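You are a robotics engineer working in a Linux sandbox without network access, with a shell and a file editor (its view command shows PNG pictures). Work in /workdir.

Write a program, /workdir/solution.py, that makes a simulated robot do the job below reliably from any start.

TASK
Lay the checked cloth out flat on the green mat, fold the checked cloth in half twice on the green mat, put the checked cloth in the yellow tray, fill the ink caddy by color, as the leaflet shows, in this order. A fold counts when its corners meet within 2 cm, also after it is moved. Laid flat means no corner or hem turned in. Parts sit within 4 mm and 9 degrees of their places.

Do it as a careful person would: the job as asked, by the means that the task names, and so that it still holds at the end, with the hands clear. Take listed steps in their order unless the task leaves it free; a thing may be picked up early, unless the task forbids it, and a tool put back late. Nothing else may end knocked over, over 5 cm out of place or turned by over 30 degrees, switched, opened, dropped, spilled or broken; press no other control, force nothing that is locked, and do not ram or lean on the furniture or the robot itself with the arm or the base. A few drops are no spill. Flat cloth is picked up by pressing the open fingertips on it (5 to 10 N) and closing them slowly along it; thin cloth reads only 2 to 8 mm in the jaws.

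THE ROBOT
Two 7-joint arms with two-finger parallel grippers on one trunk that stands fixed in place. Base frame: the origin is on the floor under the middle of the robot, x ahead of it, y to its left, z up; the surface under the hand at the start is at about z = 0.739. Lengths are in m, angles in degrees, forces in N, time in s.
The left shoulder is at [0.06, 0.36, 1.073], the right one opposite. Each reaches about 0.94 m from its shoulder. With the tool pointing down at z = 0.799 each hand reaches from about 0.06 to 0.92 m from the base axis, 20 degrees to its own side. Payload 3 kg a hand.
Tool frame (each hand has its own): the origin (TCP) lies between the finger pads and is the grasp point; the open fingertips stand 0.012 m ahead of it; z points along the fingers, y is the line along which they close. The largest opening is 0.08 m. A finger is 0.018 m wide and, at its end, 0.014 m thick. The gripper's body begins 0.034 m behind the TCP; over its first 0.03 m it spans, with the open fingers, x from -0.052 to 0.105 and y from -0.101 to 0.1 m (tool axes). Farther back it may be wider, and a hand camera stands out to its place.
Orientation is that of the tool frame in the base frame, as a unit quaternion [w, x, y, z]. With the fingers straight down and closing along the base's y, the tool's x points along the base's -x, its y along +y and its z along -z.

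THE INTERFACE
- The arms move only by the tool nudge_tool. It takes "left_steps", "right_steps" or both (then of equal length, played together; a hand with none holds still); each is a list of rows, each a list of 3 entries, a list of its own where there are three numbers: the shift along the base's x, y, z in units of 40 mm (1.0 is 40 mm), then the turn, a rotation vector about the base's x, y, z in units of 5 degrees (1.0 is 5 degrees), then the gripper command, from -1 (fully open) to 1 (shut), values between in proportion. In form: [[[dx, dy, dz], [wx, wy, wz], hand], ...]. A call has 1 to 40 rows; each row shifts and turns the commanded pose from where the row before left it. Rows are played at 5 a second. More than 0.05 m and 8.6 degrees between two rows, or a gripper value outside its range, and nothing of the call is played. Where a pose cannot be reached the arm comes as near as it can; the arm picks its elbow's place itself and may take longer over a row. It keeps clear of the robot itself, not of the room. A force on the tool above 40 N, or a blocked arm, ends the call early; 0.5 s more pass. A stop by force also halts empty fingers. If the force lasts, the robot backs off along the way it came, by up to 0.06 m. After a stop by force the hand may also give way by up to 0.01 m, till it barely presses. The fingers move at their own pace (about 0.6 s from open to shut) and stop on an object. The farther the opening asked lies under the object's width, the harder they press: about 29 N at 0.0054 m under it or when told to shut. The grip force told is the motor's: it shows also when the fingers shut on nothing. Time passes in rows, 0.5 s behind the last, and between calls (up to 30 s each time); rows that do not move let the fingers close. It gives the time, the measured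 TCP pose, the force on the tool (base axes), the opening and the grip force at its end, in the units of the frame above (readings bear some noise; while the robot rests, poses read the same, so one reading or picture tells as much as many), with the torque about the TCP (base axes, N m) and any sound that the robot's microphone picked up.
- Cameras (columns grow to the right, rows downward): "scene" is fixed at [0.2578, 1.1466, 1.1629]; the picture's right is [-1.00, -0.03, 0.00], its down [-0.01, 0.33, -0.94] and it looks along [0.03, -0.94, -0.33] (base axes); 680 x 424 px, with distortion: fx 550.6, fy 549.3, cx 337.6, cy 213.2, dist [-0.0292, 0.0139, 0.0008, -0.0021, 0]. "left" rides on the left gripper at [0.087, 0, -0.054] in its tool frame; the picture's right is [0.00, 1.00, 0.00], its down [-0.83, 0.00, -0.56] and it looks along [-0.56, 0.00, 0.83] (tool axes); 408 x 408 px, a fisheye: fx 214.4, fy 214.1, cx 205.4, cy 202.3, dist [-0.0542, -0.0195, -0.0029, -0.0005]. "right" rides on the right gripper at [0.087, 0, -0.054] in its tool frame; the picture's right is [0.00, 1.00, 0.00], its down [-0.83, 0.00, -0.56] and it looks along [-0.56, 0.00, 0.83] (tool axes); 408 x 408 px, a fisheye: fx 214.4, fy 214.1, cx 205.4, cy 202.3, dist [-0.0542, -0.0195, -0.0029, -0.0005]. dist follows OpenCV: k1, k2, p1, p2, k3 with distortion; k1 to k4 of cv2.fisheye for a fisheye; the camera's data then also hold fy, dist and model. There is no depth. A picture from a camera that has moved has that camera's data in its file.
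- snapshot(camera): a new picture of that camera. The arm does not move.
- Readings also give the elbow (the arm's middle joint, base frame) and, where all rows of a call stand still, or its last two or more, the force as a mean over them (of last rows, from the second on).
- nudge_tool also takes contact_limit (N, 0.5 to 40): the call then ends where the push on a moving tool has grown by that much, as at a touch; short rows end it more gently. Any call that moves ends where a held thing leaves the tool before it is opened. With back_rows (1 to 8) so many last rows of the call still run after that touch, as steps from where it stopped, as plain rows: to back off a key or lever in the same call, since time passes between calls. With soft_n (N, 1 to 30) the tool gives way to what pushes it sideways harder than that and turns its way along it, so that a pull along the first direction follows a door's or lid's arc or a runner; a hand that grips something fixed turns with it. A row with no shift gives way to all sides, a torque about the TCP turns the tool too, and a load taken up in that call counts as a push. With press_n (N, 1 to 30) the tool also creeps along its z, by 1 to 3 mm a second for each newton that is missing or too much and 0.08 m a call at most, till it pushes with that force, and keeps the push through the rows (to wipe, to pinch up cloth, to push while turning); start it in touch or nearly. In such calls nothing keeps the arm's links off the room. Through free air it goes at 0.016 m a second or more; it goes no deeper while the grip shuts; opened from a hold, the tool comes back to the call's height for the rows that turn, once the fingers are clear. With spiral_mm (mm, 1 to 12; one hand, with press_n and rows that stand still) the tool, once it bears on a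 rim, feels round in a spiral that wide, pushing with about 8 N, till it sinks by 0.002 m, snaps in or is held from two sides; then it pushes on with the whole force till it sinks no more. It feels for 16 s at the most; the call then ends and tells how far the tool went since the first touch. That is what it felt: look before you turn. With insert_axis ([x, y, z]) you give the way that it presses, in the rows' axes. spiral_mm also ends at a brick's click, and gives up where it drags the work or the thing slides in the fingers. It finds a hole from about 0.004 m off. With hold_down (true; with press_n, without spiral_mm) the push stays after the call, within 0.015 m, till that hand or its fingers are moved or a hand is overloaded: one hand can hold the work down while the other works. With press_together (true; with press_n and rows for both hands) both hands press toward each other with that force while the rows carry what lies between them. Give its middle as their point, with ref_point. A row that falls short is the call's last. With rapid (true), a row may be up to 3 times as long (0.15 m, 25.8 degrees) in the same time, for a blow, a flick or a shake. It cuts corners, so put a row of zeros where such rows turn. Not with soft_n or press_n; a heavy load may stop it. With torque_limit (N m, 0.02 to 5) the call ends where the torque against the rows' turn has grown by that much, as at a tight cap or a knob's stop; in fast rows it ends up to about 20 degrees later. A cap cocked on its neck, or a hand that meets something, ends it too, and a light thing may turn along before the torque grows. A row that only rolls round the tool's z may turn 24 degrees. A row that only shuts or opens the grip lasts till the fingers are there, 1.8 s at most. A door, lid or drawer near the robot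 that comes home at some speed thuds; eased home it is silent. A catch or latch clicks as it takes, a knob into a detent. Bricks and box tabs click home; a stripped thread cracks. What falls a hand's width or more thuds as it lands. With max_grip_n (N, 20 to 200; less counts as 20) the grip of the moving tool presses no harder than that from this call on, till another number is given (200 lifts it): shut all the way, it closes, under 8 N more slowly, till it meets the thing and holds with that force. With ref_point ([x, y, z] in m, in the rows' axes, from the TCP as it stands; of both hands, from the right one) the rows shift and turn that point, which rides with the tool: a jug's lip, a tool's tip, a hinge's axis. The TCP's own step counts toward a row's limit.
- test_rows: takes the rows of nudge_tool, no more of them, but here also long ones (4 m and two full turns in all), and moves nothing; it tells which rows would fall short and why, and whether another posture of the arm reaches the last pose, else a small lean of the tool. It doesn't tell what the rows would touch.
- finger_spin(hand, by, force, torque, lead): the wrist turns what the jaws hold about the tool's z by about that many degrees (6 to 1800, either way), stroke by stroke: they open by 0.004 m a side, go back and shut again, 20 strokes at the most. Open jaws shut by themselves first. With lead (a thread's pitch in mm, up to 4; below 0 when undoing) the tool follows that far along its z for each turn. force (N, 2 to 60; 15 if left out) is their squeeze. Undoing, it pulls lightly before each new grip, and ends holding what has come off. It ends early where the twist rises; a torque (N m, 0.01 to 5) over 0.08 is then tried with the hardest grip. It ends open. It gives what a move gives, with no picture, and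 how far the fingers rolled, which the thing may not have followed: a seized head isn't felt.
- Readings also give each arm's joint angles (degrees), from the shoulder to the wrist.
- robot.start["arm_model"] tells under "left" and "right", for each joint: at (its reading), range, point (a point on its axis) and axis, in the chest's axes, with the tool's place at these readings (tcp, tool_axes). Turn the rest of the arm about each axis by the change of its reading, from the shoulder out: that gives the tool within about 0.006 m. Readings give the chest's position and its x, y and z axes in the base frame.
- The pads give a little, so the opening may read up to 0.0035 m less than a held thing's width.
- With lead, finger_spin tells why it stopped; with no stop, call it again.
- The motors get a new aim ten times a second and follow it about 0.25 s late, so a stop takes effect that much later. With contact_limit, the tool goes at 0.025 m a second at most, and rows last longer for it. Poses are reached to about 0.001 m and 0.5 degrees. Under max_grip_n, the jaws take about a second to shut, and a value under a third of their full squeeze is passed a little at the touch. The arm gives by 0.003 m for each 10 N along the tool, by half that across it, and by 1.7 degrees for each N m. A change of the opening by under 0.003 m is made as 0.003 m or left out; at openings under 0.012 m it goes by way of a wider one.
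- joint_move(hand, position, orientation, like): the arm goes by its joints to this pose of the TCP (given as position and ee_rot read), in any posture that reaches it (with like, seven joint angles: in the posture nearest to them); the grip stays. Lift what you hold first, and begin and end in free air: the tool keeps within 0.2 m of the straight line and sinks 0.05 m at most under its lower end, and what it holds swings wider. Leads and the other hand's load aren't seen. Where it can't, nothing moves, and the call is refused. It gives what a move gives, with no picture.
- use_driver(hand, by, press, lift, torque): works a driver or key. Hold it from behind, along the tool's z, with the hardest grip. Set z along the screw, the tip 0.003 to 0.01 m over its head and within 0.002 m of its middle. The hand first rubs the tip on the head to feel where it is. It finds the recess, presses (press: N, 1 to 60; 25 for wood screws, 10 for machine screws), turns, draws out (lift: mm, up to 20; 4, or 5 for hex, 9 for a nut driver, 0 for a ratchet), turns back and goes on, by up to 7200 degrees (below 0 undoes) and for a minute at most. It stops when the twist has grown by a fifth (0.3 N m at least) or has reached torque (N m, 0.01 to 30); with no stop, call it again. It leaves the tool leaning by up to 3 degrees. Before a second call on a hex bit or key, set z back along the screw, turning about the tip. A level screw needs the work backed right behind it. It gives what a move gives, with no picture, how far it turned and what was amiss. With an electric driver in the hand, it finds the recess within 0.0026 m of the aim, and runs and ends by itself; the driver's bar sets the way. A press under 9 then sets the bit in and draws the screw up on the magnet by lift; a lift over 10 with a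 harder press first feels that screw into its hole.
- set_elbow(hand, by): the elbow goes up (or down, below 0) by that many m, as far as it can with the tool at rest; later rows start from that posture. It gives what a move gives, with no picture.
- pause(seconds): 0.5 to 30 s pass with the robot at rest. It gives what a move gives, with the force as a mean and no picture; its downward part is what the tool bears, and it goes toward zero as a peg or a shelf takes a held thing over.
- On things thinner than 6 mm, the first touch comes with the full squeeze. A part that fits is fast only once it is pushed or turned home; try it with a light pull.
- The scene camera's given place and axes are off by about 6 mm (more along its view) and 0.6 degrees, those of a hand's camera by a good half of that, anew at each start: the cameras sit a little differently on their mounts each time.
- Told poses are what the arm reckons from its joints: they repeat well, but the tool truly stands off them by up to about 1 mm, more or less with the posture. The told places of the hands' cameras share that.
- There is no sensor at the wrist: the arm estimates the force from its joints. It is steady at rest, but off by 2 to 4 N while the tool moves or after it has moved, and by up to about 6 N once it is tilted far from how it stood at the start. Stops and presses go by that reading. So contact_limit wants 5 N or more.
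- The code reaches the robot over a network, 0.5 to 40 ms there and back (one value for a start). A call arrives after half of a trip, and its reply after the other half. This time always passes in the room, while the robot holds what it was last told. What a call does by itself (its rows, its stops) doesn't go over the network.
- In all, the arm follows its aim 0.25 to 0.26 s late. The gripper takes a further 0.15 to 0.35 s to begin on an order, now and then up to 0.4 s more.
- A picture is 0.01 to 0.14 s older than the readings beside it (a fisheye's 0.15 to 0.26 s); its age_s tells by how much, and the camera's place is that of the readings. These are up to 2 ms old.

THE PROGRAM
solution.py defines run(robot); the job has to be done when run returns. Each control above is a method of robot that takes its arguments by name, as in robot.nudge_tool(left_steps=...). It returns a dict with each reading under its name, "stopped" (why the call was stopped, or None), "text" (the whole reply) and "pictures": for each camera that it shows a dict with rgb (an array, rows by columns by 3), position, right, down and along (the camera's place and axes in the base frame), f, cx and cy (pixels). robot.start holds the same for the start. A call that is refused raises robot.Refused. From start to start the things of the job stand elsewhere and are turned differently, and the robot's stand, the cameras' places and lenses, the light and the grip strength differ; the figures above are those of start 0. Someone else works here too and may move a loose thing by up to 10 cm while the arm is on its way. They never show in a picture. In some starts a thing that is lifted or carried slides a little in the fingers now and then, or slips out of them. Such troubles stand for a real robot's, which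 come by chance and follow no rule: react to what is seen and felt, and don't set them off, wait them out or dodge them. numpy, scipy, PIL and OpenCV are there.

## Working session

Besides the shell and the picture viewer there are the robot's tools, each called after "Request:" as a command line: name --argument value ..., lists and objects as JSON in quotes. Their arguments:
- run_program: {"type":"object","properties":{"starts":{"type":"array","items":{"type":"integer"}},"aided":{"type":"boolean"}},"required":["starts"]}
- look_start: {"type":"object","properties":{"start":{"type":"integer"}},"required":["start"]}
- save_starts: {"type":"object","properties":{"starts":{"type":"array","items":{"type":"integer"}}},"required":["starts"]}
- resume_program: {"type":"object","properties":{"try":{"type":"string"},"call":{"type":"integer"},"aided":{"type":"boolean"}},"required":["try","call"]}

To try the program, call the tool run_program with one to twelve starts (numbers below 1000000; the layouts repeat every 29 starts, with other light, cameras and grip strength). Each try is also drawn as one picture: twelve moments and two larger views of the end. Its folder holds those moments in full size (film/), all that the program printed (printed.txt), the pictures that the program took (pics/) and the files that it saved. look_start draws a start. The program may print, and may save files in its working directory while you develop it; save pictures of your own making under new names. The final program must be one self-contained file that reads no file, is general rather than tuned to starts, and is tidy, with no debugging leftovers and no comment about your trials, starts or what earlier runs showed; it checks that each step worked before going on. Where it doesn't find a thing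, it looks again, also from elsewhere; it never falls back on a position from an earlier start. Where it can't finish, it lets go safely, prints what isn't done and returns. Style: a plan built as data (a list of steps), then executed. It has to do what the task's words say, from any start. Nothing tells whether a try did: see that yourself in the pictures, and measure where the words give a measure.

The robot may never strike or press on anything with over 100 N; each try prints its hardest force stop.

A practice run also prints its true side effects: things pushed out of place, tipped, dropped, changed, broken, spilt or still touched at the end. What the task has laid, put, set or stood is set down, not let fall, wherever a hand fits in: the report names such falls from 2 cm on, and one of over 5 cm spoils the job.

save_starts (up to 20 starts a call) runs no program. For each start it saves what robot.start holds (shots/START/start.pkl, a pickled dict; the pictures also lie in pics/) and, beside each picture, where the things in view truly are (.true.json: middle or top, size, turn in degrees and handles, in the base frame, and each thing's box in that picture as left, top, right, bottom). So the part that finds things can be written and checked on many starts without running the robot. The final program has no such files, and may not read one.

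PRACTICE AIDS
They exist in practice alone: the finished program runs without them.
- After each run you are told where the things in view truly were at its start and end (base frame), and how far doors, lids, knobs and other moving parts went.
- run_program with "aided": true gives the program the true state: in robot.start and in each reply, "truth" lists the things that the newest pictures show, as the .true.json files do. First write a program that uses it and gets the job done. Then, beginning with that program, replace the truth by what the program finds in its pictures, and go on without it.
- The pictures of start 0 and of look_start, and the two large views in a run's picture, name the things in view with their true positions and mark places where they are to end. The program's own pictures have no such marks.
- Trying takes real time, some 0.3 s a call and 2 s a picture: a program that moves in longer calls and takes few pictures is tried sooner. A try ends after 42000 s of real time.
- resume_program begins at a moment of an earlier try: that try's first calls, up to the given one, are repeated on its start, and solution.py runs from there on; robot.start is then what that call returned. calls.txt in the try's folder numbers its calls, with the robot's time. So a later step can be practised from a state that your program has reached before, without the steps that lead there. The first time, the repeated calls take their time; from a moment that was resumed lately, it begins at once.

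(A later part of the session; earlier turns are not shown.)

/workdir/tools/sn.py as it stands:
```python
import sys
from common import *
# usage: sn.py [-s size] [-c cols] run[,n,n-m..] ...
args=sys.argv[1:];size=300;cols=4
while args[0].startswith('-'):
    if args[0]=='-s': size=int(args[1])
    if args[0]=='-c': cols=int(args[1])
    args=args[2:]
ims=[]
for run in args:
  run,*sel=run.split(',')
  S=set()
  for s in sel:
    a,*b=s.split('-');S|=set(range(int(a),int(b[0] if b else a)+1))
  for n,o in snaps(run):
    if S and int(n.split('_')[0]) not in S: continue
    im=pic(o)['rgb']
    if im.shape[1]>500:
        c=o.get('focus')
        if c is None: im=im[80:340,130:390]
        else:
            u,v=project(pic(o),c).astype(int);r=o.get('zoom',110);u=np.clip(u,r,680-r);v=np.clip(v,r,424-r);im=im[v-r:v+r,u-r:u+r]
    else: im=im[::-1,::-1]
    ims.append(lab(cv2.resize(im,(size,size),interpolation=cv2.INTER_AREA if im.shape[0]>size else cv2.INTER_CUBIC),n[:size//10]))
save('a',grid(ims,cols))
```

```bash
cd /workdir && cat src/66_steps.py
```

```text
class Cloth:
    """The steps of the job that concern the cloth."""
    SPOTS = ((-0.07, 0.34), (-0.05, 0.0), (-0.07, 0.55), (-0.07, -0.25))
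    TRAY_SPOTS = ((0.15, 0.34), (0.05, 0.42), (0.22, 0.48), (0.1, 0.2))

    def __init__(self, table):
        self.table, self.arms, self.fingers = table, table.arms, Fingers(table)
        self.middle = self.folded = self.tray = None
        self.laundry_edge = -np.inf
        self.rumpled = False

    def look(self, spots, height=0.22, thickness=0.002, hand=None):
        hand = hand or self.table.nearer_hand(np.mean(spots, 0))
        return Sight(self.table, [self.table.look_at(hand, xy, height, self.table.mat.yaw) for xy in spots], thickness)

    def find(self):
        """Looks for the loose cloth where it should be or is likely to be, until it is seen from right above."""
        mat = self.table.mat
        for spot in ([] if self.middle is None else [self.middle]) + list(mat.world(self.SPOTS)):
            with suppress(Trouble):
                for _ in range(3):
                    sight = self.look([spot + 0.02 * mat.axes[0]], 0.3)
                    self.middle = sight.middle
                    if np.linalg.norm(sight.middle - spot) < 0.07:
                        return sight
                    spot = sight.middle
        raise Trouble("the cloth is not to be seen")

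    def look_at_mat(self):
        return self.look(self.table.mat.world(HOME + [[-0.04, 0.0], [0.06, 0.0]]), 0.27)

    def lies_on_mat(self, sight, size, slack):
        """Whether the cloth lies on the mat as a full rectangle of about that size."""
        return (np.abs(np.sort(sight.rect.size) - size).max() < slack and sight.corner_gaps().max() < slack + 0.005
                and self.table.mat.inset(sight.outline).min() > 0)

    def is_flat(self):
        return self.lies_on_mat(self.look_at_mat(), CLOTH_SIDE, 0.01)

    def is_halved(self):
        return self.lies_on_mat(self.look_at_folded(), [CLOTH_SIDE / 2, CLOTH_SIDE - 0.005], 0.01)

    def is_quartered(self):
        return self.lies_on_mat(self.look_at_folded(), CLOTH_SIDE / 2, 0.014)

    def is_stowed(self):
        self.find_tray()
        sight = self.look([self.tray.centre], 0.22, 0.008)
        return self.tray.inset(sight.outline).min() > -0.01 and sight.rect.size.max() < CLOTH_SIDE / 2 + 0.03

    def look_at_folded(self):
        """Finds the folded cloth anew. Its frame runs along the first fold and has that on its left."""
        spots = [[-0.1, 0.0], [0.1, 0.0]] if self.folded.size[0] > 0.2 else [[0.0, 0.0]]
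        sight = self.look(self.folded.world(spots), 0.22, 0.005)
        self.folded = sight.rect.seen_along(self.folded.yaw)
        return sight

    def push_over_step(self, sight):
        """Pushes the spread cloth's leading hem onto the mat. The hem climbs the mat's edge only if it meets it aslant."""
        table, mat = self.table, self.table.mat
        near, far = sight.corners()[2:]
        hem = Rect(far, sight.rect.size, angle_of(far - near))
        yaw = hem.yaw if mat.inset(far) > 0.003 else mat.yaw + 14
        frames = [hem, Rect(far, hem.size, yaw), Rect(far - mat.axes[1] * (0.028 - mat.inset(far)), hem.size, yaw)]
        short_of_mat = max(0.043 + 0.18 * np.sin(np.radians(yaw - mat.yaw)), 0.08)
        spots = [frame.world([-0.13, short_of_mat]) for frame in frames]
        hand, rs = table.stance(spots, [hem.yaw + 90])
        table.make_room(hand, spots[-1])
        self.fingers.slide({hand: [on_tips(xy, table.z, turn(UP, frame.yaw - hem.yaw) * r)
                                   for xy, frame, r in zip(spots, frames, rs)]}, 0.07, squeeze=0.005)

    def draw_onto_mat(self, sight):
        """Slides the spread cloth by its leading corner past the tray and onto the mat, as far as one hand reaches."""
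        table, mat, hem = self.table, self.table.mat, sight.far_hem()
        inward = np.array([-0.016, 0.007])
        start = mat.local(sight.corners()[3] + inward @ hem.axes)
        goal = HOME + inward + np.array([0.5, -0.5]) * CLOTH_SIDE - [0.06, 0.0]
        bend = np.array([min(start[0], goal[0] - 0.05), min(start[1], goal[1] + 0.03)])
        spots = mat.world([*np.linspace(start, bend, 4), goal])
        skews = max(wrap(hem.yaw - mat.yaw), 0) * np.array([1.0, 0.7, 0.4, 0.1, 0.1])
        for count in range(len(spots), 1, -1):
            hand, rs = table.stance(spots[:count], [mat.yaw + 90])
            if all(r.apply(UP)[2] < -0.98 for r in rs):
                break
        table.make_room(hand, min(spots[:count], key=lambda xy: SIDE[hand] * xy[1]))
        self.fingers.slide({hand: [on_tips(xy, table.mat_z, turn(UP, skew) * r) for xy, skew, r in zip(spots, skews, rs)]})
        self.middle = spots[count - 1] + np.array([-0.12, 0.15]) @ mat.axes

    def square_up(self, sight):
        """Draws the spread cloth taut and to its place on the mat by its two far corners."""
        table, mat, hem = self.table, self.table.mat, sight.far_hem()
        ways = {}
        for hand, corner in zip(HANDS, sight.corners()[[0, 3]]):
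            inward = np.array([-0.025, -0.03 * SIDE[hand]])
            start = corner + inward @ hem.axes
            goal = mat.world(HOME + inward + np.array([1, SIDE[hand]]) * (CLOTH_SIDE / 2 + 0.002))
            _, (r, _) = table.stance([goal, start], [mat.yaw - SIDE[hand] * yaw for yaw in (35, 60, 90)], [hand])
            ways[hand] = [on_tips(start, table.mat_z, turn(UP, hem.yaw - mat.yaw) * r), on_tips(goal, table.mat_z, r)]
        table.travel({hand: way[0].shifted([0, 0.05 * SIDE[hand], 0.12]) for hand, way in ways.items()})
        self.fingers.slide(ways)

    def pull_taut(self, diagonal):
        """Slides two opposite corners of the spread cloth apart."""
        table, sight, ways = self.table, self.look_at_mat(), {}
        corners = sight.corners()[diagonal]
        for hand, corner in zip(HANDS, corners):
            outward = unit(corner - corners.mean(0))
            spots = [corner + 0.018 * sight.inward(corner), corners.mean(0) + outward * (CLOTH_SIDE / np.sqrt(2) - 0.014)]
            r = table.leaning(hand, spots, angle_of(-outward))
            ways[hand] = [on_tips(xy, table.mat_z, r) for xy in spots]
        table.travel({hand: way[0].shifted([0, 0.02 * SIDE[hand], 0.12]) for hand, way in ways.items()})
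        self.fingers.slide(ways, 0.004)

    def check_free(self, sight):
        """Raises Trouble where the laundry that the cloth leant on has come along with it."""
        if len(sight.at_laundry):
            edge = self.table.mat.local(sight.at_laundry)[:, 1].max()
            self.laundry_edge = max(edge, self.laundry_edge)
            if edge < self.laundry_edge - 0.05:
                raise Trouble("the cloth is caught in the laundry")

    def lay_flat(self):
        mat = self.table.mat
        for _ in range(6):
            sight = self.find()
            self.check_free(sight)
            corner = sight.corners()[3]
            if sight.area < 0.5 * CLOTH_SIDE ** 2:
                self.middle, self.rumpled = mat.world(HOME), True
                Spreader(self.fingers).spread(sight)
            elif mat.inset(corner) < 0.012:
                self.push_over_step(sight)
            elif mat.local(corner)[1] > HOME[1] - CLOTH_SIDE / 2 + 0.02:
                self.draw_onto_mat(sight)
            else:
                if self.rumpled:
                    self.pull_taut([0, 2])
                    self.pull_taut([1, 3])
                return self.square_up(self.look_at_mat())
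        raise Trouble("the cloth does not come onto the mat")

    def fold_once(self):
        """Lifts the cloth by its middle line, so that the halves hang together, and lays it down trailing."""
        table, fingers, mat = self.table, self.fingers, self.table.mat
        piece = self.look_at_mat().rect
        lane = Rect(mat.world(HOME + [np.clip(0.565 - mat.centre[0], -0.015, 0.065), 0.0]), MAT_SIZE, mat.yaw)
        self.folded = Rect(lane.world([-0.03, 0.0]), np.array([1.0, 0.5]) * CLOTH_SIDE, lane.yaw + 90)
        aside = {hand: 0.086 * SIDE[hand] for hand in HANDS}
        upright = {hand: table.leaning(hand, lane.world([[x, aside[hand]] for x in (-0.1, 0.1)]),
                                       lane.yaw - 90 * SIDE[hand], 10.0) for hand in HANDS}

        def pose(hand, frame, along, height):
            return on_tips(frame.world([along, aside[hand]]), table.mat_z + height,
                           turn(UP, frame.yaw - lane.yaw) * upright[hand])

        table.travel({hand: pose(hand, piece, 0, 0.13).shifted([0, 0.06 * SIDE[hand], 0]) for hand in HANDS}, PLEAT_WIDTH)
        grips = {hand: pose(hand, piece, Sight(table, [self.arms.picture(hand)]).halfway(piece, aside[hand]), 0)
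                 for hand in HANDS}
        fingers.hover(grips, PLEAT_WIDTH)
        fingers.pinch(grips, PLEAT_WIDTH)
        fingers.draw({hand: pose(hand, piece, 0.02, 0.08) for hand in HANDS})
        fingers.draw({hand: pose(hand, lane, 0.11, 0.16) for hand in HANDS})
        fingers.carry({hand: [pose(hand, lane, along, np.interp(along, [-0.08, 0.04, 0.12], [0.008, 0.115, 0.138]))
                              for along in np.linspace(0.1, -0.1, 23)] for hand in HANDS})
        fingers.let_go(HANDS, -lane.axes[0])
        fingers.pat(lane.world([[-0.108, y] for y in np.linspace(0.12, -0.12, 4)]), lane.yaw, 2)

    def choose_hold(self, goals):
        """The easiest way to take an end at the table's edge: the hold, the lane to take it in and the tilt at its goals.

        Goals gives, for a hold and the end's frame, the poses to be reached under each tilt, the best tilt first.
        """
        table, options = self.table, []
        for hand, yaw, lean, lane in product(HANDS, (90, -90), (0, -12), np.linspace(-0.09, 0.09, 7)):
            hold, end = Hold(hand, yaw, lean), table.mat.shifted([table.edge - OVERHANG, lane])
            takes = [hold.pose(end, 0.0, table.z + height, 30, FULL_OPENING) for height in (-0.03, 0.1)]
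            for rank, (tilt, poses) in enumerate(goals(hold, end).items()):
                reserve = self.arms.reserve(hand, *takes, *poses)
                strain = (200 * max(0.015 - reserve, 0) - 3 * min(reserve, 0.04) + 0.5 * rank - 0.04 * lean
                          + 2 * abs(lane) + abs(self.arms.twist(hand, takes[0])) / 2000
                          + (yaw > 0 and lane < -0.06))
                options.append((strain, hold, lane, tilt))
        return min(options, key=lambda option: option[0])[1:]

    def over_edge(self, sight, end, overhang, lane, yaws):
        """Slides the cloth so that a frame on its end stands out over the table's edge; gives that frame as it then is."""
        table = self.table
        outline, middle, swing = end.local(sight.outline), end.local(sight.middle), self.folded.yaw - end.yaw
        goal = table.mat.shifted([table.edge - overhang, lane])
        for force in (5, 7, 9):
            self.fingers.turn_about(end.shifted(middle), goal.shifted(middle), yaws, force)
            self.folded = Rect(goal.world(middle), self.folded.size, goal.yaw + swing)
            sight = self.look([goal.world(middle + [0.02, 0.0])], 0.24, 0.004)
            end = sight.follow(goal.shifted(middle), goal.world(outline[outline[:, 0] > 0.05])).shifted(-middle)
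            if abs(goal.local(end.centre)[0]) < 0.005 and abs(wrap(end.yaw - goal.yaw)) < 5:
                return end
        raise Trouble("the cloth does not slide to the table's edge")

    def fold_again(self):
        """Turns the strip's right end to the table's edge, takes it there and lays it on the other end."""
        table, fingers, aside = self.table, self.fingers, -0.005
        z = table.mat_z + RELEASE_HEIGHT
        hold, lane, tilt = self.choose_hold(lambda hold, end: {
            tilt: [hold.pose(end, CLOTH_SIDE + 0.02, z, tilt, 0.04)] for tilt in (-34, -26, -18, -10, -2)})
        sight = self.look_at_folded()
        hind, length = sight.extent(self.folded, aside)[0], np.ptp(sight.extent(self.folded, -0.055))
        end = self.over_edge(sight, self.folded.shifted([hind, aside]), OVERHANG, lane, (90, -90))
        fingers.take_overhang(hold, end, OVERHANG + 0.001, 2)
        hand, goal = hold.hand, end.shifted([length, 0.0] - HEM)
        start, laid = self.arms.pose(hand), hold.pose(goal, 0.0, z, tilt)
        fingers.carry({hand: [start.towards(laid, share).raised(0.09 * np.sin(np.pi * share))
                              for share in np.sin(np.linspace(0.1, np.pi / 2, 28)) ** 2]})
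        self.arms.play({hand: [(hold.pose(goal, opening, z, tilt, opening), opening)
                               for opening in np.linspace(0.012, 0.06, 11).repeat(2)]})
        self.arms.lift([hand], 0.05)
        self.folded = Rect(end.world([0.75 * CLOTH_SIDE, -aside]), np.full(2, CLOTH_SIDE / 2), end.yaw)

    def find_tray(self):
        """Looks for the tray where it was last or is likely to be, and then once more from right above it."""
        table = self.table
        for spot in ([self.tray.centre] if self.tray else []) + list(table.mat.world(self.TRAY_SPOTS)):
            hand = table.nearer_hand(spot)
            tray = tray_in(table, table.look_at(hand, spot, 0.24 if self.tray else 0.3, table.mat.yaw))
            if tray and (not self.tray or np.linalg.norm(tray.centre - spot) > 0.02):
                tray = tray_in(table, table.look_at(hand, tray.centre, 0.22, table.mat.yaw))
            if tray:
                self.tray = tray.seen_along(table.mat.yaw)
                return
        raise Trouble("the tray is not to be seen")

    def into_tray(self, hold):
        """The way along the tray's diagonal on which the hanging packet comes to lie in it."""
        diagonal = Rect(self.tray.centre, self.tray.size, self.tray.yaw + 45)
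        return [hold.pose(diagonal, along, self.table.z + TRAY_FLOOR + np.interp(along, *TRAY_WAY.T),
                          np.interp(along, [-0.06, -0.02], [20, 40]))
                for along in np.linspace(TRAY_WAY[-1, 0], TRAY_WAY[0, 0], 18)]

    def stow(self):
        """Turns the packet's loose corners to the table's edge, takes them there and lays the packet trailing into the tray."""
        table, fingers, arms = self.table, self.fingers, self.arms
        floor = table.z + TRAY_FLOOR
        self.find_tray()
        hold, lane, tilt = self.choose_hold(lambda hold, end: {20: self.into_tray(hold)[::17]})
        sight = self.look_at_folded()
        corner = Rect(self.folded.corners()[3], self.folded.size, self.folded.yaw + 135)
        end = self.over_edge(sight, corner, CORNER_OVERHANG, lane, (90, -90, 0, 180))
        fingers.take_overhang(hold, end, CORNER_OVERHANG + 0.006, 4)
        hand = hold.hand
        for along, height in ((0.03, 0.07), (0.06, 0.14), (0.13, 0.22)):
            fingers.draw({hand: hold.pose(end, along, floor + height, 40)})
        for _ in range(3):
            fingers.draw({hand: self.into_tray(hold)[0].raised(0.06)})
            tray = tray_in(table, arms.picture(hand))
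            if not tray or np.linalg.norm(tray.centre - self.tray.centre) < 0.015:
                break
            self.tray = tray.seen_along(self.tray.yaw)
        fingers.draw({hand: self.into_tray(hold)[0]})
        fingers.carry({hand: self.into_tray(hold)})
        diagonal = Rect(self.tray.centre, self.tray.size, self.tray.yaw + 45)
        arms.play({hand: [(hold.pose(diagonal, TRAY_WAY[0, 0] - 0.7 * opening, floor + 0.012 + 0.3 * opening, tilt, opening), opening)
                          for opening in np.linspace(0.012, 0.036, 6)]})
        arms.lift([hand], 0.05)
```

```bash
cd /workdir/tools && python sn.py -s 400 -c 4 126_start256,25 126_start256,26 126_start256,30 126_start256,31 126_start256,35 126_start256,37 126_start256,39 126_start256,40 2>&1 | tail -3; cat ../src/60_cloth.py ../src/50_sight.py ../src/00_head.py
```

```text
# ---------------------------------------------------------------- handling the cloth

HOME = np.array([0.0, 0.03])
PLEAT_WIDTH = 0.044
OVERHANG = 0.02
CORNER_OVERHANG = 0.027
HEM = np.array([0.037, 0.002])
RELEASE_HEIGHT = 0.027
TRAY_WAY = np.array([(-0.056, 0.012), (-0.04, 0.055), (0.005, 0.12), (0.085, 0.165)])
DIPS = ((30, 0.028), (25, 0.026), (22, 0.023), (19, 0.02), (17, 0.017), (14, 0.013))


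@dataclass
class Hold:
    """How a hand takes an end of the folded cloth: turned by yaw and leant against that end's frame."""
    hand: str
    yaw: float
    lean: float

    def pose(self, frame, along, z, tilt, opening=0.0):
        """The fingers swung ahead by tilt, with the lower one's tip at a point of the frame's first axis."""
        ahead, r = at(frame.axes[0], 0), facing(frame.yaw + self.yaw, self.lean)
        swing = turn(np.cross(ahead, UP), tilt)
        offset = ahead * np.sign(tilt) * opening / 2 - r.apply(UP) * FINGERTIP
        return Pose(at(frame.world([along, 0.0]), z) + swing.apply(offset), swing * r)


class Fingers:
    """What the fingers do to cloth: pinch, pat, slide and let go."""
    HOVER = 0.028

    def __init__(self, table):
        self.table, self.arms = table, table.arms

    def hover(self, poses, opening, clearance=0.09):
        self.table.travel({hand: pose.raised(self.HOVER) for hand, pose in poses.items()}, opening, clearance)

    def land(self, poses):
        for hand in poses:
            self.arms.swing_elbow_out(hand)
        self.arms.move({hand: pose.raised(0.009) for hand, pose in poses.items()}, 0.05)
        for hand, pose in poses.items():
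            if not self.arms.touch_down(hand, pose.raised(-0.012)):
                raise Trouble("the fingers met no surface")

    def pinch(self, poses, width):
        """Presses the open fingers on the cloth and closes them along it."""
        self.land(poses)
        for _ in range(4):
            openings = np.linspace(width, 0.0, int(width / 0.0039) + 2).repeat(2)
            if not self.arms.play({hand: [(Pose(self.arms.pose(hand).p, pose.r), opening) for opening in openings]
                                   for hand, pose in poses.items()}, press_n=8):
                break
            width = max(self.arms.opening(hand) for hand in poses)
        self.arms.move({hand: self.arms.pose(hand).raised(0.01) for hand in poses}, 0.05, opening=0.0)

    def holding(self, hands, layers=1):
        return all(self.arms.opening(hand) >= 0.8 * layers * CLOTH_THICKNESS for hand in hands)

    def carry(self, paths):
        """Takes the held cloth along a list of poses for each hand."""
        while self.arms.play({hand: [(pose, 0.0) for pose in path] for hand, path in paths.items()}):
            hand, path = next(iter(paths.items()))
            reached = int(np.argmin([self.arms.pose(hand).gap(pose)[0] for pose in path]))
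            if not self.holding(paths) or reached == len(path) - 1:
                break
            paths = {hand: path[reached + 1:] for hand, path in paths.items()}
        if not self.holding(paths):
            raise Trouble("the cloth slipped from the fingers")

    def draw(self, goals, speed=0.1):
        self.arms.move(goals, speed, within=0.008)
        if not self.holding(goals):
            raise Trouble("the cloth slipped from the fingers")

    def unpleat(self, hands, ahead):
        """Lets go with the fingers pressed down, so that the front one draws the pleat out ahead."""
        poses = {hand: self.arms.pose(hand) for hand in hands}
        self.land({hand: on_tips(pose.tip, self.table.mat_z, pose.r) for hand, pose in poses.items()})
        self.arms.play({hand: [(self.arms.pose(hand).shifted(at(ahead, 0) * 0.55 * opening), opening)
                               for opening in np.arange(0.012, 0.06, 0.005)] for hand in hands}, press_n=3)
        self.arms.lift(hands, self.HOVER)

    def let_go(self, hands, ahead):
        """Opens the fingers a little, towards the side that the held fold is to fall on."""
        self.arms.play({hand: [(self.arms.pose(hand).shifted(at(ahead, 0) * (opening / 2 - 0.004)), opening)
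                               for opening in (0.012, 0.018, 0.024, 0.03)] for hand in hands})
        self.arms.lift(hands, 0.05)

    def pat(self, spots, yaw, layers, opening=0.02, floor=None):
        """Presses the cloth flat at each of the spots."""
        floor = self.table.mat_z if floor is None else floor
        hand, rs = self.table.stance(spots, [yaw])
        self.table.make_room(hand, min(spots, key=lambda xy: SIDE[hand] * xy[1]))
        poses = [on_tips(xy, floor + layers * CLOTH_THICKNESS - 0.001, r) for xy, r in zip(spots, rs)]
        self.hover({hand: poses[0]}, opening)
        track = []
        for last, pose in zip(poses[:1] + poses, poses):
            shares = np.linspace(0, 1, int(np.ceil(np.max(np.divide(last.gap(pose), [0.04, 7])))) + 1)[1:]
            track += [last.towards(pose, share).raised(self.HOVER) for share in shares]
            track += [pose.raised(height) for height in (0.024, 0.014, 0.005, 0.0, 0.0, 0.0, 0.016, self.HOVER)]
        self.arms.play({hand: [(pose, opening) for pose in track]})

    def slide(self, ways, opening=0.012, force=8, squeeze=0.0):
        """Presses the fingertips on the cloth at the first of their poses, and slides it along through the others.

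        A squeeze raises a low wave between the fingers.
        """
        starts = {hand: way[0] for hand, way in ways.items()}
        self.hover(starts, opening)
        self.land(starts)
        for leg in range(1, max(map(len, ways.values()))):
            distance, angle = np.max([way[leg - 1].gap(way[leg]) for way in ways.values()], 0)
            shares = np.r_[0, np.linspace(0, 1, int(max(distance / 0.012, angle / 3, 3)) + 1)]
            sunk = {hand: self.arms.pose(hand).p[2] - way[leg - 1].p[2] for hand, way in ways.items()}
            if self.arms.play({hand: [(way[leg - 1].towards(way[leg], share).raised(sunk[hand]), opening - squeeze)
                                      for share in shares] for hand, way in ways.items()}, press_n=force):
                break
        self.arms.lift(ways, self.HOVER)

    def turn_about(self, start, goal, yaws, force):
        """Slides folded cloth from one frame to another, with the open fingers pressed on its middle."""
        table, swing = self.table, wrap(goal.yaw - start.yaw)

        def way(hand, yaw):
            r = table.leaning(hand, [start.centre], yaw - swing)
            return [on_tips(start.centre, table.mat_z, r), on_tips(goal.centre, table.mat_z, turn(UP, swing) * r)]

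        def ease(option):
            hand, poses = option
            roll = self.arms.twist(hand, poses[1]) - self.arms.twist(hand, poses[0])
            return min(self.arms.reserve(hand, *poses), 0.1) - poses[0].r.apply(UP)[2] - (abs(roll - swing) > 180)

        hand, poses = max(((hand, way(hand, goal.yaw + yaw)) for yaw, hand in product(yaws, HANDS)), key=ease)
        table.make_room(hand, min(start.centre, goal.centre, key=lambda xy: SIDE[hand] * xy[1]))
        self.slide({hand: poses}, 0.07, force)

    def take_overhang(self, hold, end, depth, layers):
        """Reaches under the end that stands out over the table's edge, turns it up and takes it that deep by its faces."""
        table, arms, hand = self.table, self.arms, hold.hand
        edge = table.edge - table.mat.local(end.centre)[0]
        table.make_room(hand, end.centre)
        table.travel({hand: hold.pose(end, -0.006, table.z + 0.05, 20, FULL_OPENING)}, FULL_OPENING)
        for tilt, dip in DIPS:
            way = [hold.pose(end, along, table.z + height, tilt, FULL_OPENING) for along, height in (
                (-0.006, 0.02), (-0.006, -dip), (min(dip * np.tan(np.radians(tilt)) - 0.002, edge - 0.004), -dip),
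                (edge - 0.004, 0.002), (depth, 0.012))]
            if arms.can_reach(hand, [pose.raised(-0.005) for pose in way]):
                break
        for pose in way:
            arms.move({hand: pose}, 0.05)
        arms.play({hand: [(hold.pose(end, depth, table.z + 0.012, tilt, opening), opening)
                          for opening in np.r_[np.linspace(0.07, 0, 8), 0, 0, 0]]})
        if not self.holding([hand], layers):
            raise Trouble("the fingers did not catch all layers of the cloth")

    def release(self):
        """Lays down on the mat whatever cloth the fingers hold, and lifts them clear."""
        table, arms, mat = self.table, self.arms, self.table.mat
        shut = [hand for hand in HANDS if not arms.asked_opening[hand]]
        held = {hand: arms.pose(hand) for hand in shut if self.holding([hand])}
        if held:
            middle = np.mean([pose.p[:2] for pose in held.values()], 0)
            shift = at(mat.world(np.clip(mat.local(middle), [-0.2, -0.1], [0.1, 0.1])) - middle, 0)
            arms.glide({hand: pose.shifted(shift) for hand, pose in held.items()}, 0.1)
            arms.glide({hand: pose.shifted(shift).raised(min(table.mat_z + 0.03 - pose.p[2], 0)) for hand, pose in held.items()}, 0.06)
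        if shut:
            arms.set_opening(shut, FULL_OPENING)
        for hand in HANDS:
            if arms.pose(hand).p[2] < table.z + 0.1:
                arms.lift([hand], 0.1)
# ---------------------------------------------------------------- seeing the cloth and the tray

CLOTH_SIDE = 0.302
CLOTH_THICKNESS = 0.0011
CHECK_PERIOD = CLOTH_SIDE / 12
TRAY_SIDE = 0.195
TRAY_RIM = 0.028
TRAY_FLOOR = 0.004


def table_view(table, pictures, z, cell):
    """The mat and the table to its left in the plan view, in true colours: grid, colours and what is in view."""
    mat = table.mat
    grid = Grid(Rect(mat.world([0.125, 0.22]), np.array([0.65, 0.96]), mat.yaw), cell)
    rgb, seen = plan_view(pictures, grid, z)
    return grid, without_cast(rgb, seen & (mat.inset(grid.xy) < -0.01)), seen


def tray_in(table, picture):
    """The tray's rim, fitted to those of its edges that nothing covers; None where too little of it shows."""
    grid, rgb, seen = table_view(table, [picture], table.z + TRAY_RIM, 0.002)
    patches = grid.patches(grid.opened(grid.closed(seen & (yellowness(rgb) > 0.1), 0.004), 0.004), 0.3 * TRAY_SIDE ** 2)
    if not patches:
        return None
    outline = grid.outline(patches[0])
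    covered = grid.grown(~seen, 0.006) | grid.grown(grid.opened(redness(rgb) > 0.2, 0.002), 0.022)
    edges = outline[grid.read(covered, outline) < 0.5]
    box = Rect.around(outline)

    def placed(v):
        return Rect(box.centre + v[:2] / 1000, np.full(2, TRAY_SIDE), box.yaw + v[2])

    def misses(v):
        return 1000 * np.r_[placed(v).inset(edges), np.minimum(placed(v).inset(outline), 0)]

    tray = placed(least_squares(misses, np.zeros(3), loss="soft_l1").x)
    return tray if np.sum(np.abs(tray.inset(edges)) < 0.005) * grid.cell > 1.5 * TRAY_SIDE else None


class Sight:
    """The cloth as the pictures show it in the plan view."""

    def __init__(self, table, pictures, height=0.002):
        grid, rgb, seen = table_view(table, pictures, table.mat_z + height, 0.0015)
        self.grid = grid
        yellow = grid.opened(seen & (yellowness(rgb) > 0.1), 0.006)
        laundry = grid.opened(seen & (blueness(rgb) > 0.1) & (table.mat.inset(grid.xy) < -0.005), 0.004)
        self.red = red = np.where(seen, redness(rgb), 0.0)
        checks = grid.opened(red > 0.2, 0.002)
        checked = grid.closed((red > 0.07) & grid.grown(checks, 0.012), 0.014)
        inset = table.mat.inset(grid.xy)
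        mask = seen & (greenness(rgb) < 0.1) & (checked | (inset > 0.005)) & ~yellow & ~laundry
        patches = grid.patches(grid.opened(mask, 0.003) & grid.grown(checks, 0.03), 0.003)
        if not patches:
            raise Trouble("the cloth is not to be seen")
        self.mask = ndimage.binary_fill_holes(patches[0])
        self.area = grid.area(self.mask)
        self.middle = grid.xy[self.mask].mean(0)
        self.outline = grid.outline(self.mask)
        self.edges = self.outline[grid.read(grid.grown(seen, -0.005), self.outline) > 0.5]
        self.at_laundry = self.outline[grid.read(grid.grown(laundry, 0.01), self.outline) > 0.5]
        self.rect = Rect.along(self.outline).seen_along(table.mat.yaw)

    def extent(self, frame, aside):
        """Where the cloth begins and ends along the frame's first axis, that far aside of it."""
        local = frame.local(self.outline)
        band = local[np.abs(local[:, 1] - aside) < 0.012, 0]
        if not (np.any(band < 0) and np.any(band > 0)):
            raise Trouble("the cloth does not lie as it should")
        return np.median(band[band < 0]), np.median(band[band > 0])

    def halfway(self, frame, aside):
        """The place along the frame's first axis that has as many checks before it as behind it."""
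        begin, end = self.extent(frame, aside)
        band = Grid(Rect(frame.world([(begin + end) / 2, aside]), np.array([end - begin - 0.004, CHECK_PERIOD]),
                         frame.yaw), 0.001)
        stripes = self.grid.read(self.red, band.xy).mean(1)
        along = frame.local(band.xy[:, 0])[:, 0]
        wave = (stripes - ndimage.gaussian_filter1d(stripes, 20)) * np.exp(-2j * np.pi * along / CHECK_PERIOD)
        phase = np.unwrap(np.angle(ndimage.gaussian_filter1d(wave, 14, mode="constant")))
        count = along / CHECK_PERIOD + phase / (2 * np.pi)
        stripe_edge = np.round(count[0] + count[-1] - 0.5) / 2 + 0.25
        return np.interp(stripe_edge, count, along)

    def corners(self):
        """The outline's outermost points towards the corners of its rectangle."""
        outward = np.sign(self.rect.local(self.rect.corners()))
        return self.outline[(self.rect.local(self.outline) @ outward.T).argmax(0)]

    def inward(self, tip):
        """The direction that leads into the cloth from a point of its outline."""
        xy = self.grid.xy[self.mask]
        return unit(xy[np.linalg.norm(xy - tip, axis=1) < 0.045].mean(0) - tip)

    def far_hem(self):
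        """A frame between the two far corners, its first axis pointing away from the cloth."""
        left, right = self.corners()[[0, 3]]
        return Rect((left + right) / 2, self.rect.size, angle_of(left - right) - 90)

    def corner_gaps(self):
        """How far the cloth stays from each corner of its rectangle."""
        return cKDTree(self.outline).query(self.rect.corners())[0]

    def follow(self, frame, outline):
        """Where a frame has gone, judged by a part of the outline that was seen with it before."""
        local, edges = frame.local(outline), cKDTree(self.edges)

        def moved(v):
            return Rect(frame.centre + v[:2] / 1000, frame.size, frame.yaw + v[2] / 2)

        def misses(v):
            return np.r_[edges.query(moved(v).world(local))[0] * 1000, 0.1 * v]

        v = np.zeros(3)
        for scale in (6.0, 1.5):
            v = least_squares(misses, v, loss="cauchy", f_scale=scale).x
        return moved(v)


"""Lay out, fold twice and stow the checked cloth, then fill the ink caddy by colour.

Lengths are in metres and angles in degrees, in the robot's base frame.
"""
from collections.abc import Callable
from contextlib import suppress
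from dataclasses import dataclass, replace
from functools import cache
from itertools import product

import cv2
import numpy as np
from scipy import ndimage
from scipy.optimize import least_squares, minimize
from scipy.spatial import cKDTree
from scipy.spatial.transform import Rotation

HANDS = ("left", "right")
OTHER = {"left": "right", "right": "left"}
SIDE = {"left": 1.0, "right": -1.0}
UP = np.array([0.0, 0.0, 1.0])
ROUGH_TABLE_Z = 0.739
FULL_OPENING = 0.08
FINGERTIP = 0.013
FINGER_WIDTH = 0.018
FINGER_THICKNESS = 0.014
CAMERA = np.array([0.087, 0.0, -0.054])
BODY_CORNERS = np.array(list(product((-0.052, 0.105), (-0.101, 0.101), (-0.034, -0.1))))


class Trouble(Exception):
    """Something did not go as it should."""
```

View /workdir/v/a.png

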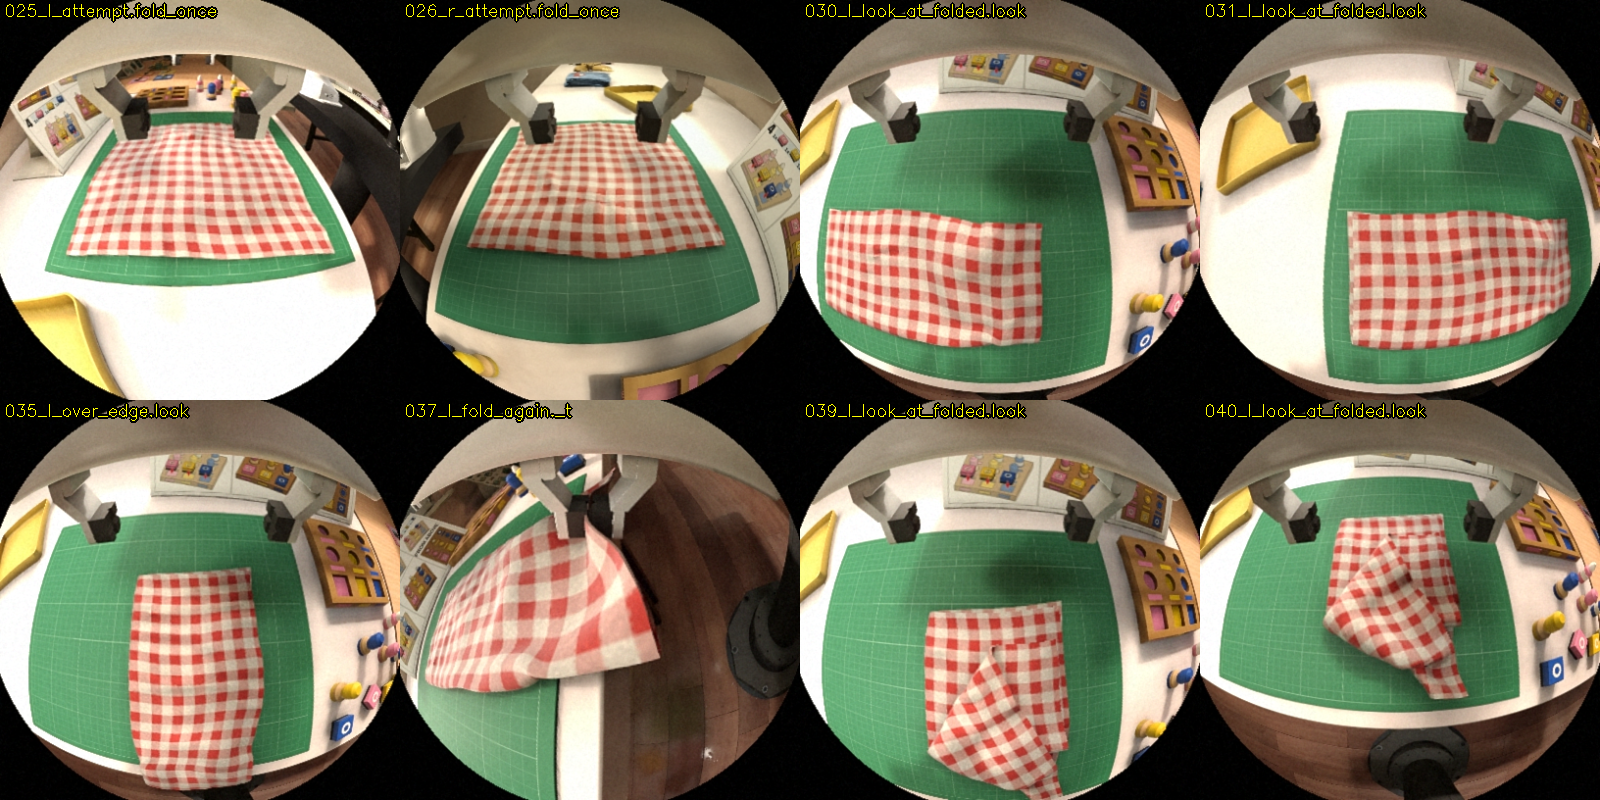

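```bash
cd /workdir/tools && cat sn.py | head -40; cat ../exp/devc.py; grep -n "" ../runs/126_start256/moves.txt | sed -n 85,106p | cut -c1-260
```

```text
import sys
from common import *
# usage: sn.py [-s size] [-c cols] run[,n,n-m..] ...
args=sys.argv[1:];size=300;cols=4
while args[0].startswith('-'):
    if args[0]=='-s': size=int(args[1])
    if args[0]=='-c': cols=int(args[1])
    args=args[2:]
ims=[]
for run in args:
  run,*sel=run.split(',')
  S=set()
  for s in sel:
    a,*b=s.split('-');S|=set(range(int(a),int(b[0] if b else a)+1))
  for n,o in snaps(run):
    if S and int(n.split('_')[0]) not in S: continue
    im=pic(o)['rgb']
    if im.shape[1]>500:
        c=o.get('focus')
        if c is None: im=im[80:340,130:390]
        else:
            u,v=project(pic(o),c).astype(int);r=o.get('zoom',110);u=np.clip(u,r,680-r);v=np.clip(v,r,424-r);im=im[v-r:v+r,u-r:u+r]
    else: im=im[::-1,::-1]
    ims.append(lab(cv2.resize(im,(size,size),interpolation=cv2.INTER_AREA if im.shape[0]>size else cv2.INTER_CUBIC),n[:size//10]))
save('a',grid(ims,cols))
PRESS=8
_ch=Cloth.choose_hold
def _c(self,*a):
    r=_ch(self,*a);log('   hold',r[0].hand,r[0].yaw,r[0].lean,'%.2f'%r[1],r[2]);return r
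Cloth.choose_hold=_c
_to=Fingers.take_overhang
def _t(self,hold,*a):
    try: _to(self,hold,*a)
    finally: self.arms.picture(hold.hand);log('   tilt %.0f'%np.degrees(np.arccos(-self.arms.pose(hold.hand).r.apply(UP)[2])))
Fingers.take_overhang=_t
def rep(a,tag):
    scene(a,tag,quietly=True);log('%.0f'%a.state['clock'],'c%d'%_CALLS[0],'#%d'%_N[0],tag,fold_report(),'top %.0f'%(1000*(TRUTH['checked cloth']['top_z']-a.tab.mat_z)))
def d_press(t,f,xy,yaw,force,rows=10,opening=0.0,floor=None,to=None,hands=HANDS):
    a=t.arms; floor=t.mat_z if floor is None else floor
    hand,rs=t.stance([xy]+([to] if to is not None else []),[yaw],hands); r=rs[0]
    t.make_room(hand,xy)
    p={hand:on_tips(xy,floor,r)}
    f.hover(p,opening);f.land(p)
    s=a.pose(hand); d=at(to-xy,0) if to is not None else np.zeros(3)
    a.play({hand:[(Pose(s.p+d*k,r),opening) for k in np.r_[0,np.linspace(0,1,rows)]]},press_n=force,insert_axis=[0,0,-1])
    rep(a,'  down')
    a.lift([hand],0.04)
class _S:
    def smooth(self, start, end, floor, hands=HANDS):
        """Smooths the cloth from start to end, in strokes of one finger while the other holds it down."""
        ahead, length = unit(end - start), np.linalg.norm(end - start) - FINGER_THICKNESS
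        strokes = int(np.ceil(length / FULL_OPENING))
        stride = length / strokes
        spots = [start + ahead * (FINGER_THICKNESS / 2 + stride * k) for k in range(strokes)]
        hand, rs = self.table.stance([xy + ahead * stride / 4 for xy in spots], [angle_of(ahead) + 90], hands)
        self.table.make_room(hand, min(start, end, key=lambda xy: SIDE[hand] * xy[1]))
        for xy, r in zip(spots, rs):
            pose = {hand: on_tips(xy, floor, r)}
            self.hover(pose, 0.002, 0.09 if xy is spots[0] else 0.0)
            self.land(pose)
            self.arms.play({hand: [(self.arms.pose(hand).shifted(at(ahead, 0) * opening / 2), opening)
                                   for opening in np.linspace(0.01, stride, 9)]}, press_n=PRESS, insert_axis=[0, 0, -1])
            self.arms.lift([hand], self.HOVER)

Fingers.smooth=_S.smooth
85:184.1 282 slide.land.touch_down.glide {'contact_limit': 5.0} ('left', 8, array([0.5217, 0.193 , 0.7369]), array([0.5222, 0.1924, 0.7511]), '0.1', 0.07, 0.1, [1.7, 0.7, 2.8], [19.0, 29.2, 0.7, 136.1, -1.5, 14.5, 20.2]) ["stopped in row 5 (left hand): the for
86:190.8 308 over_edge.turn_about._w.slide {'press_n': 5} ('left', 31, array([0.502 , 0.1067, 0.7511]), array([0.501 , 0.1062, 0.7508]), '0.2', 0.0697, 0.1, [3.8, 1.6, 5.9], [9.3, 32.6, 16.6, 131.3, -28.3, 19.4, -40.3]) []
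87:191.7 311 slide.lift.move.glide {} ('left', 1, array([0.501 , 0.1062, 0.7788]), array([0.5004, 0.1058, 0.7761]), '0.2', 0.07, 0.0, [1.5, 0.6, 0.2], [7.2, 28.8, 19.4, 132.8, -25.9, 21.9, -41.9]) []
88:193.1 312 look_from.travel.move.glide {} ('left', 4, array([0.5004, 0.1058, 0.8439]), array([0.5007, 0.1063, 0.8441]), '0.0', 0.07, 0.1, [1.5, 1.1, 0.5], [1.5, 18.7, 26.7, 135.2, -17.5, 29.2, -48.1]) []
89:196.6 314 look_from.travel.move.glide {} ('left', 15, array([0.5839, 0.106 , 0.903 ]), array([0.584 , 0.1065, 0.9034]), '0.1', 0.0798, 0.1, [0.9, 0.4, 1.3], [11.7, 24.0, 13.8, 110.6, -0.8, 56.8, 24.9]) []
90:200.3 317 take_overhang.travel.move.glide {} ('left', 15, array([0.3789, 0.1002, 0.8439]), array([0.3778, 0.0998, 0.8442]), '0.2', 0.0798, 0.0, [1.2, 0.1, -0.3], [21.0, 5.7, 12.1, 154.3, -75.7, 12.4, 17.3]) []
91:201.7 318 take_overhang.travel.move.glide {} ('left', 4, array([0.3789, 0.1002, 0.8098]), array([0.3791, 0.0994, 0.8094]), '0.4', 0.0798, 0.0, [1.0, 1.3, 0.2], [21.9, 13.4, 10.5, 149.7, -91.1, 12.8, 31.2]) []
92:202.8 319 _w.take_overhang.move.glide {} ('left', 3, array([0.3739, 0.1001, 0.7852]), array([0.3741, 0.1007, 0.7853]), '0.4', 0.0798, 0.0, [1.8, 2.2, -0.4], [24.9, 17.2, 12.7, 148.3, -113.7, 23.3, 57.9]) []
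93:204.4 321 _w.take_overhang.move.glide {} ('left', 5, array([0.3739, 0.1001, 0.7372]), array([0.3745, 0.1004, 0.7374]), '0.3', 0.0798, 0.0, [-0.2, 0.7, -1.6], [24.5, 26.7, 13.7, 144.2, -122.7, 28.1, 67.0]) []
94:205.3 323 _w.take_overhang.move.glide {} ('left', 2, array([0.394 , 0.1004, 0.7372]), array([0.3937, 0.1006, 0.7374]), '0.5', 0.0798, 0.0, [1.1, 1.4, -0.4], [23.6, 27.7, 12.6, 141.9, -122.3, 26.5, 63.9]) []
95:206.4 327 _w.take_overhang.move.glide {} ('left', 3, array([0.3965, 0.1004, 0.7672]), array([0.3965, 0.1002, 0.7669]), '0.2', 0.0798, 0.1, [-0.5, -0.2, -3.1], [23.3, 22.2, 12.3, 144.1, -118.2, 23.9, 60.1]) []
96:207.5 329 _w.take_overhang.move.glide {} ('left', 2, array([0.4009, 0.1004, 0.7772]), array([0.4011, 0.1006, 0.7771]), '0.4', 0.0798, 0.1, [0.4, 3.6, -0.8], [23.2, 20.6, 11.7, 144.3, -115.1, 22.5, 56.4]) []
97:210.2 339 fold_again._t._w.take_overhang {} ('left', 11, array([0.3662, 0.1   , 0.7572]), array([0.3662, 0.1002, 0.7574]), '0.3', 0.002, 25.0, [0.4, 1.9, -0.3], [24.6, 22.3, 14.4, 147.0, -119.6, 26.9, 64.5]) []
98:216.4 363 attempt._w.fold_again.carry {} ('left', 28, array([0.5882, 0.1006, 0.7737]), array([0.5885, 0.1002, 0.7733]), '0.3', 0.002, 25.2, [3.5, 0.2, 1.8], [-0.5, 54.4, 28.6, 86.8, -9.8, 75.1, -60.5]) []
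99:221.4 369 execute.attempt._w.fold_again {} ('left', 22, array([0.6233, 0.101 , 0.7905]), array([0.6232, 0.1004, 0.7901]), '0.4', 0.0599, 0.1, [3.0, 0.4, 2.1], [1.5, 58.4, 27.7, 75.4, -10.0, 82.6, -61.3]) []
100:222.7 370 fold_again.lift.move.glide {} ('left', 4, array([0.6232, 0.1004, 0.8401]), array([0.6227, 0.1003, 0.8398]), '0.2', 0.0599, 0.1, [4.2, 0.1, 0.9], [0.5, 53.3, 28.9, 76.9, -8.6, 86.0, -60.8]) []
101:226.3 373 look_from.travel.move.glide {} ('left', 15, array([0.641 , 0.1069, 0.883 ]), array([0.6412, 0.1072, 0.8834]), '0.2', 0.0798, 0.0, [2.4, 1.1, 1.4], [12.2, 34.1, 11.8, 97.1, -2.3, 60.7, 23.4]) []
102:228.0 374 look_from.travel.move.glide {} ('left', 5, array([0.4982, 0.1039, 0.883 ]), array([0.4984, 0.1031, 0.8829]), '0.3', 0.0798, 0.2, [2.6, 1.3, 0.5], [13.4, 15.4, 15.5, 127.9, 2.2, 47.7, 26.5]) []
103:230.0 376 look_from.travel.move.glide {} ('left', 7, array([0.6982, 0.1071, 0.883 ]), array([0.6978, 0.1078, 0.8825]), '0.4', 0.0798, 0.1, [3.2, 0.0, 1.4], [12.8, 43.5, 10.3, 80.9, -2.9, 67.6, 22.2]) []
104:231.6 377 look_from.travel.move.glide {} ('left', 5, array([0.598 , 0.1909, 0.933 ]), array([0.5977, 0.1909, 0.9337]), '0.4', 0.0798, 0.1, [2.7, -1.9, 0.6], [6.4, 18.5, 10.7, 113.5, 0.1, 59.8, 16.1]) []
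105:233.2 379 look_from.travel.move.glide {} ('left', 5, array([0.698 , 0.1901, 0.933 ]), array([0.6989, 0.1899, 0.9321]), '0.3', 0.0798, 0.0, [3.3, 3.4, -1.1], [7.1, 34.7, 8.9, 87.8, -2.2, 69.1, 15.6]) []
106:234.9 380 look_from.travel.move.glide {} ('left', 5, array([0.6006, 0.1733, 0.963 ]), array([0.6007, 0.1733, 0.9639]), '0.4', 0.0798, 0.0, [3.1, 0.3, 0.7], [7.9, 17.4, 10.9, 110.2, 0.2, 64.3, 18.4]) []
```

```bash
cd /workdir && for r in runs/1[0-2][0-9]_start*; do l=$(grep -h " pat HALF\| pat sides" $r/log.txt 2>/dev/null | head -1 | sed 's/.*pat //; s/ top.*//'); [ -n "$l" ] && echo "$(basename $r) $l"; done | tail -70
```

```text
100_start3 HALF [[9,2,-2],[-2,-3,-1]]
100_start7 HALF [[4,8,-2],[11,9,0]]
100_start8 HALF [[4,12,-2],[12,9,-1]]
101_start0 HALF [[12,3,-2],[2,-2,-2]]
101_start1 HALF [[9,3,-2],[-4,-9,-2]]
101_start10 HALF [[9,-1,-1],[-5,-3,0]]
101_start12 HALF [[8,4,-2],[-4,-3,-1]]
101_start21 HALF [[10,2,-2],[-1,-2,-1]]
101_start3 HALF [[8,2,-2],[-2,-3,-1]]
101_start7 HALF [[10,6,-2],[5,2,-1]]
101_start8 HALF [[8,4,-2],[-2,-2,-1]]
102_start0 HALF [[11,3,-2],[-2,-3,-1]]
102_start1 HALF [[9,4,-2],[-3,-5,-1]]
102_start10 HALF [[10,3,-2],[3,2,-1]]
102_start12 HALF [[8,3,-2],[-4,-5,-2]]
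102_start21 HALF [[8,4,-2],[-1,-2,-1]]
102_start3 HALF [[9,3,-2],[-1,-4,-1]]
102_start7 HALF [[9,3,-2],[2,0,-2]]
102_start8 HALF [[8,3,-2],[-2,-2,-1]]
103_start4 HALF [[-11,-29,-6],[23,-30,-5]]
104_start116 HALF [[8,4,-2],[-2,-3,-1]]
104_start117 HALF [[9,3,-2],[-3,-6,-1]]
104_start118 HALF [[8,5,-2],[-2,-3,-1]]
104_start119 HALF [[4,6,-2],[-4,-5,-1]]
104_start121 HALF [[9,4,-2],[-1,-2,-1]]
104_start124 HALF [[8,4,-2],[-2,-5,-1]]
104_start125 HALF [[6,4,-1],[-5,-10,-1]]
104_start126 HALF [[9,2,-2],[-3,-3,-1]]
104_start127 HALF [[10,3,-2],[-2,-4,-1]]
104_start128 HALF [[10,2,-2],[-1,-4,-1]]
104_start130 HALF [[8,3,-2],[-1,-3,-1]]
108_start4 HALF [[-12,-14,-8],[21,-11,-7]]
113_start11 HALF [[11,3,-2],[-1,-6,-1]]
113_start13 HALF [[10,4,-2],[-3,-5,-1]]
113_start19 HALF [[8,3,-2],[-1,-2,-1]]
113_start23 HALF [[10,3,-2],[-5,-6,-1]]
113_start24 HALF [[9,5,-1],[-4,-8,-1]]
113_start25 HALF [[10,3,-2],[-4,-12,-2]]
113_start26 HALF [[6,5,-1],[-3,-11,-1]]
117_start16 HALF [[8,3,-2],[-2,-2,-1]]
117_start17 HALF [[6,6,-2],[-1,0,-2]]
117_start18 HALF [[7,2,-2],[-2,-3,-1]]
117_start21 HALF [[10,2,-2],[-1,-2,-1]]
117_start22 HALF [[6,8,-2],[-8,0,0]]
117_start24 HALF [[7,7,-1],[8,6,-1]]
117_start25 HALF [[9,5,-2],[3,1,-1]]
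117_start26 HALF [[6,5,-1],[-2,-3,0]]
117_start28 HALF [[7,5,-2],[-2,-3,-2]]
117_start7 HALF [[10,4,-2],[4,1,-1]]
118_start4 HALF [[-13,-7,-7],[-5,-1,-5]]
119_start203 HALF [[8,4,-2],[-6,-7,-2]]
119_start204 HALF [[9,1,-2],[-5,-2,-1]]
119_start205 HALF [[10,-1,-2],[-1,0,-1]]
119_start206 HALF [[5,7,-2],[-5,-4,-1]]
119_start208 HALF [[9,2,-2],[0,-1,-2]]
119_start211 HALF [[7,5,-2],[2,1,-1]]
119_start212 HALF [[8,5,-1],[-5,-2,0]]
119_start213 HALF [[9,4,-2],[-5,-5,-1]]
119_start214 HALF [[8,2,-2],[-3,-4,-1]]
119_start215 HALF [[9,-1,-2],[-6,-1,-1]]
119_start216 HALF [[10,3,-3],[1,2,-1]]
119_start217 HALF [[9,1,-2],[-1,-3,-1]]
126_start250 HALF [[8,4,-2],[-5,-6,-2]]
126_start251 HALF [[8,6,-2],[-6,-4,-1]]
126_start253 HALF [[6,4,-2],[-4,-4,-1]]
126_start254 HALF [[5,10,-1],[-9,-7,0]]
126_start255 HALF [[8,4,-2],[1,0,-2]]
126_start256 HALF [[6,7,-3],[-25,32,0]]
126_start257 HALF [[6,6,-2],[-1,0,-2]]
126_start258 HALF [[8,5,-1],[-2,-2,0]]
```

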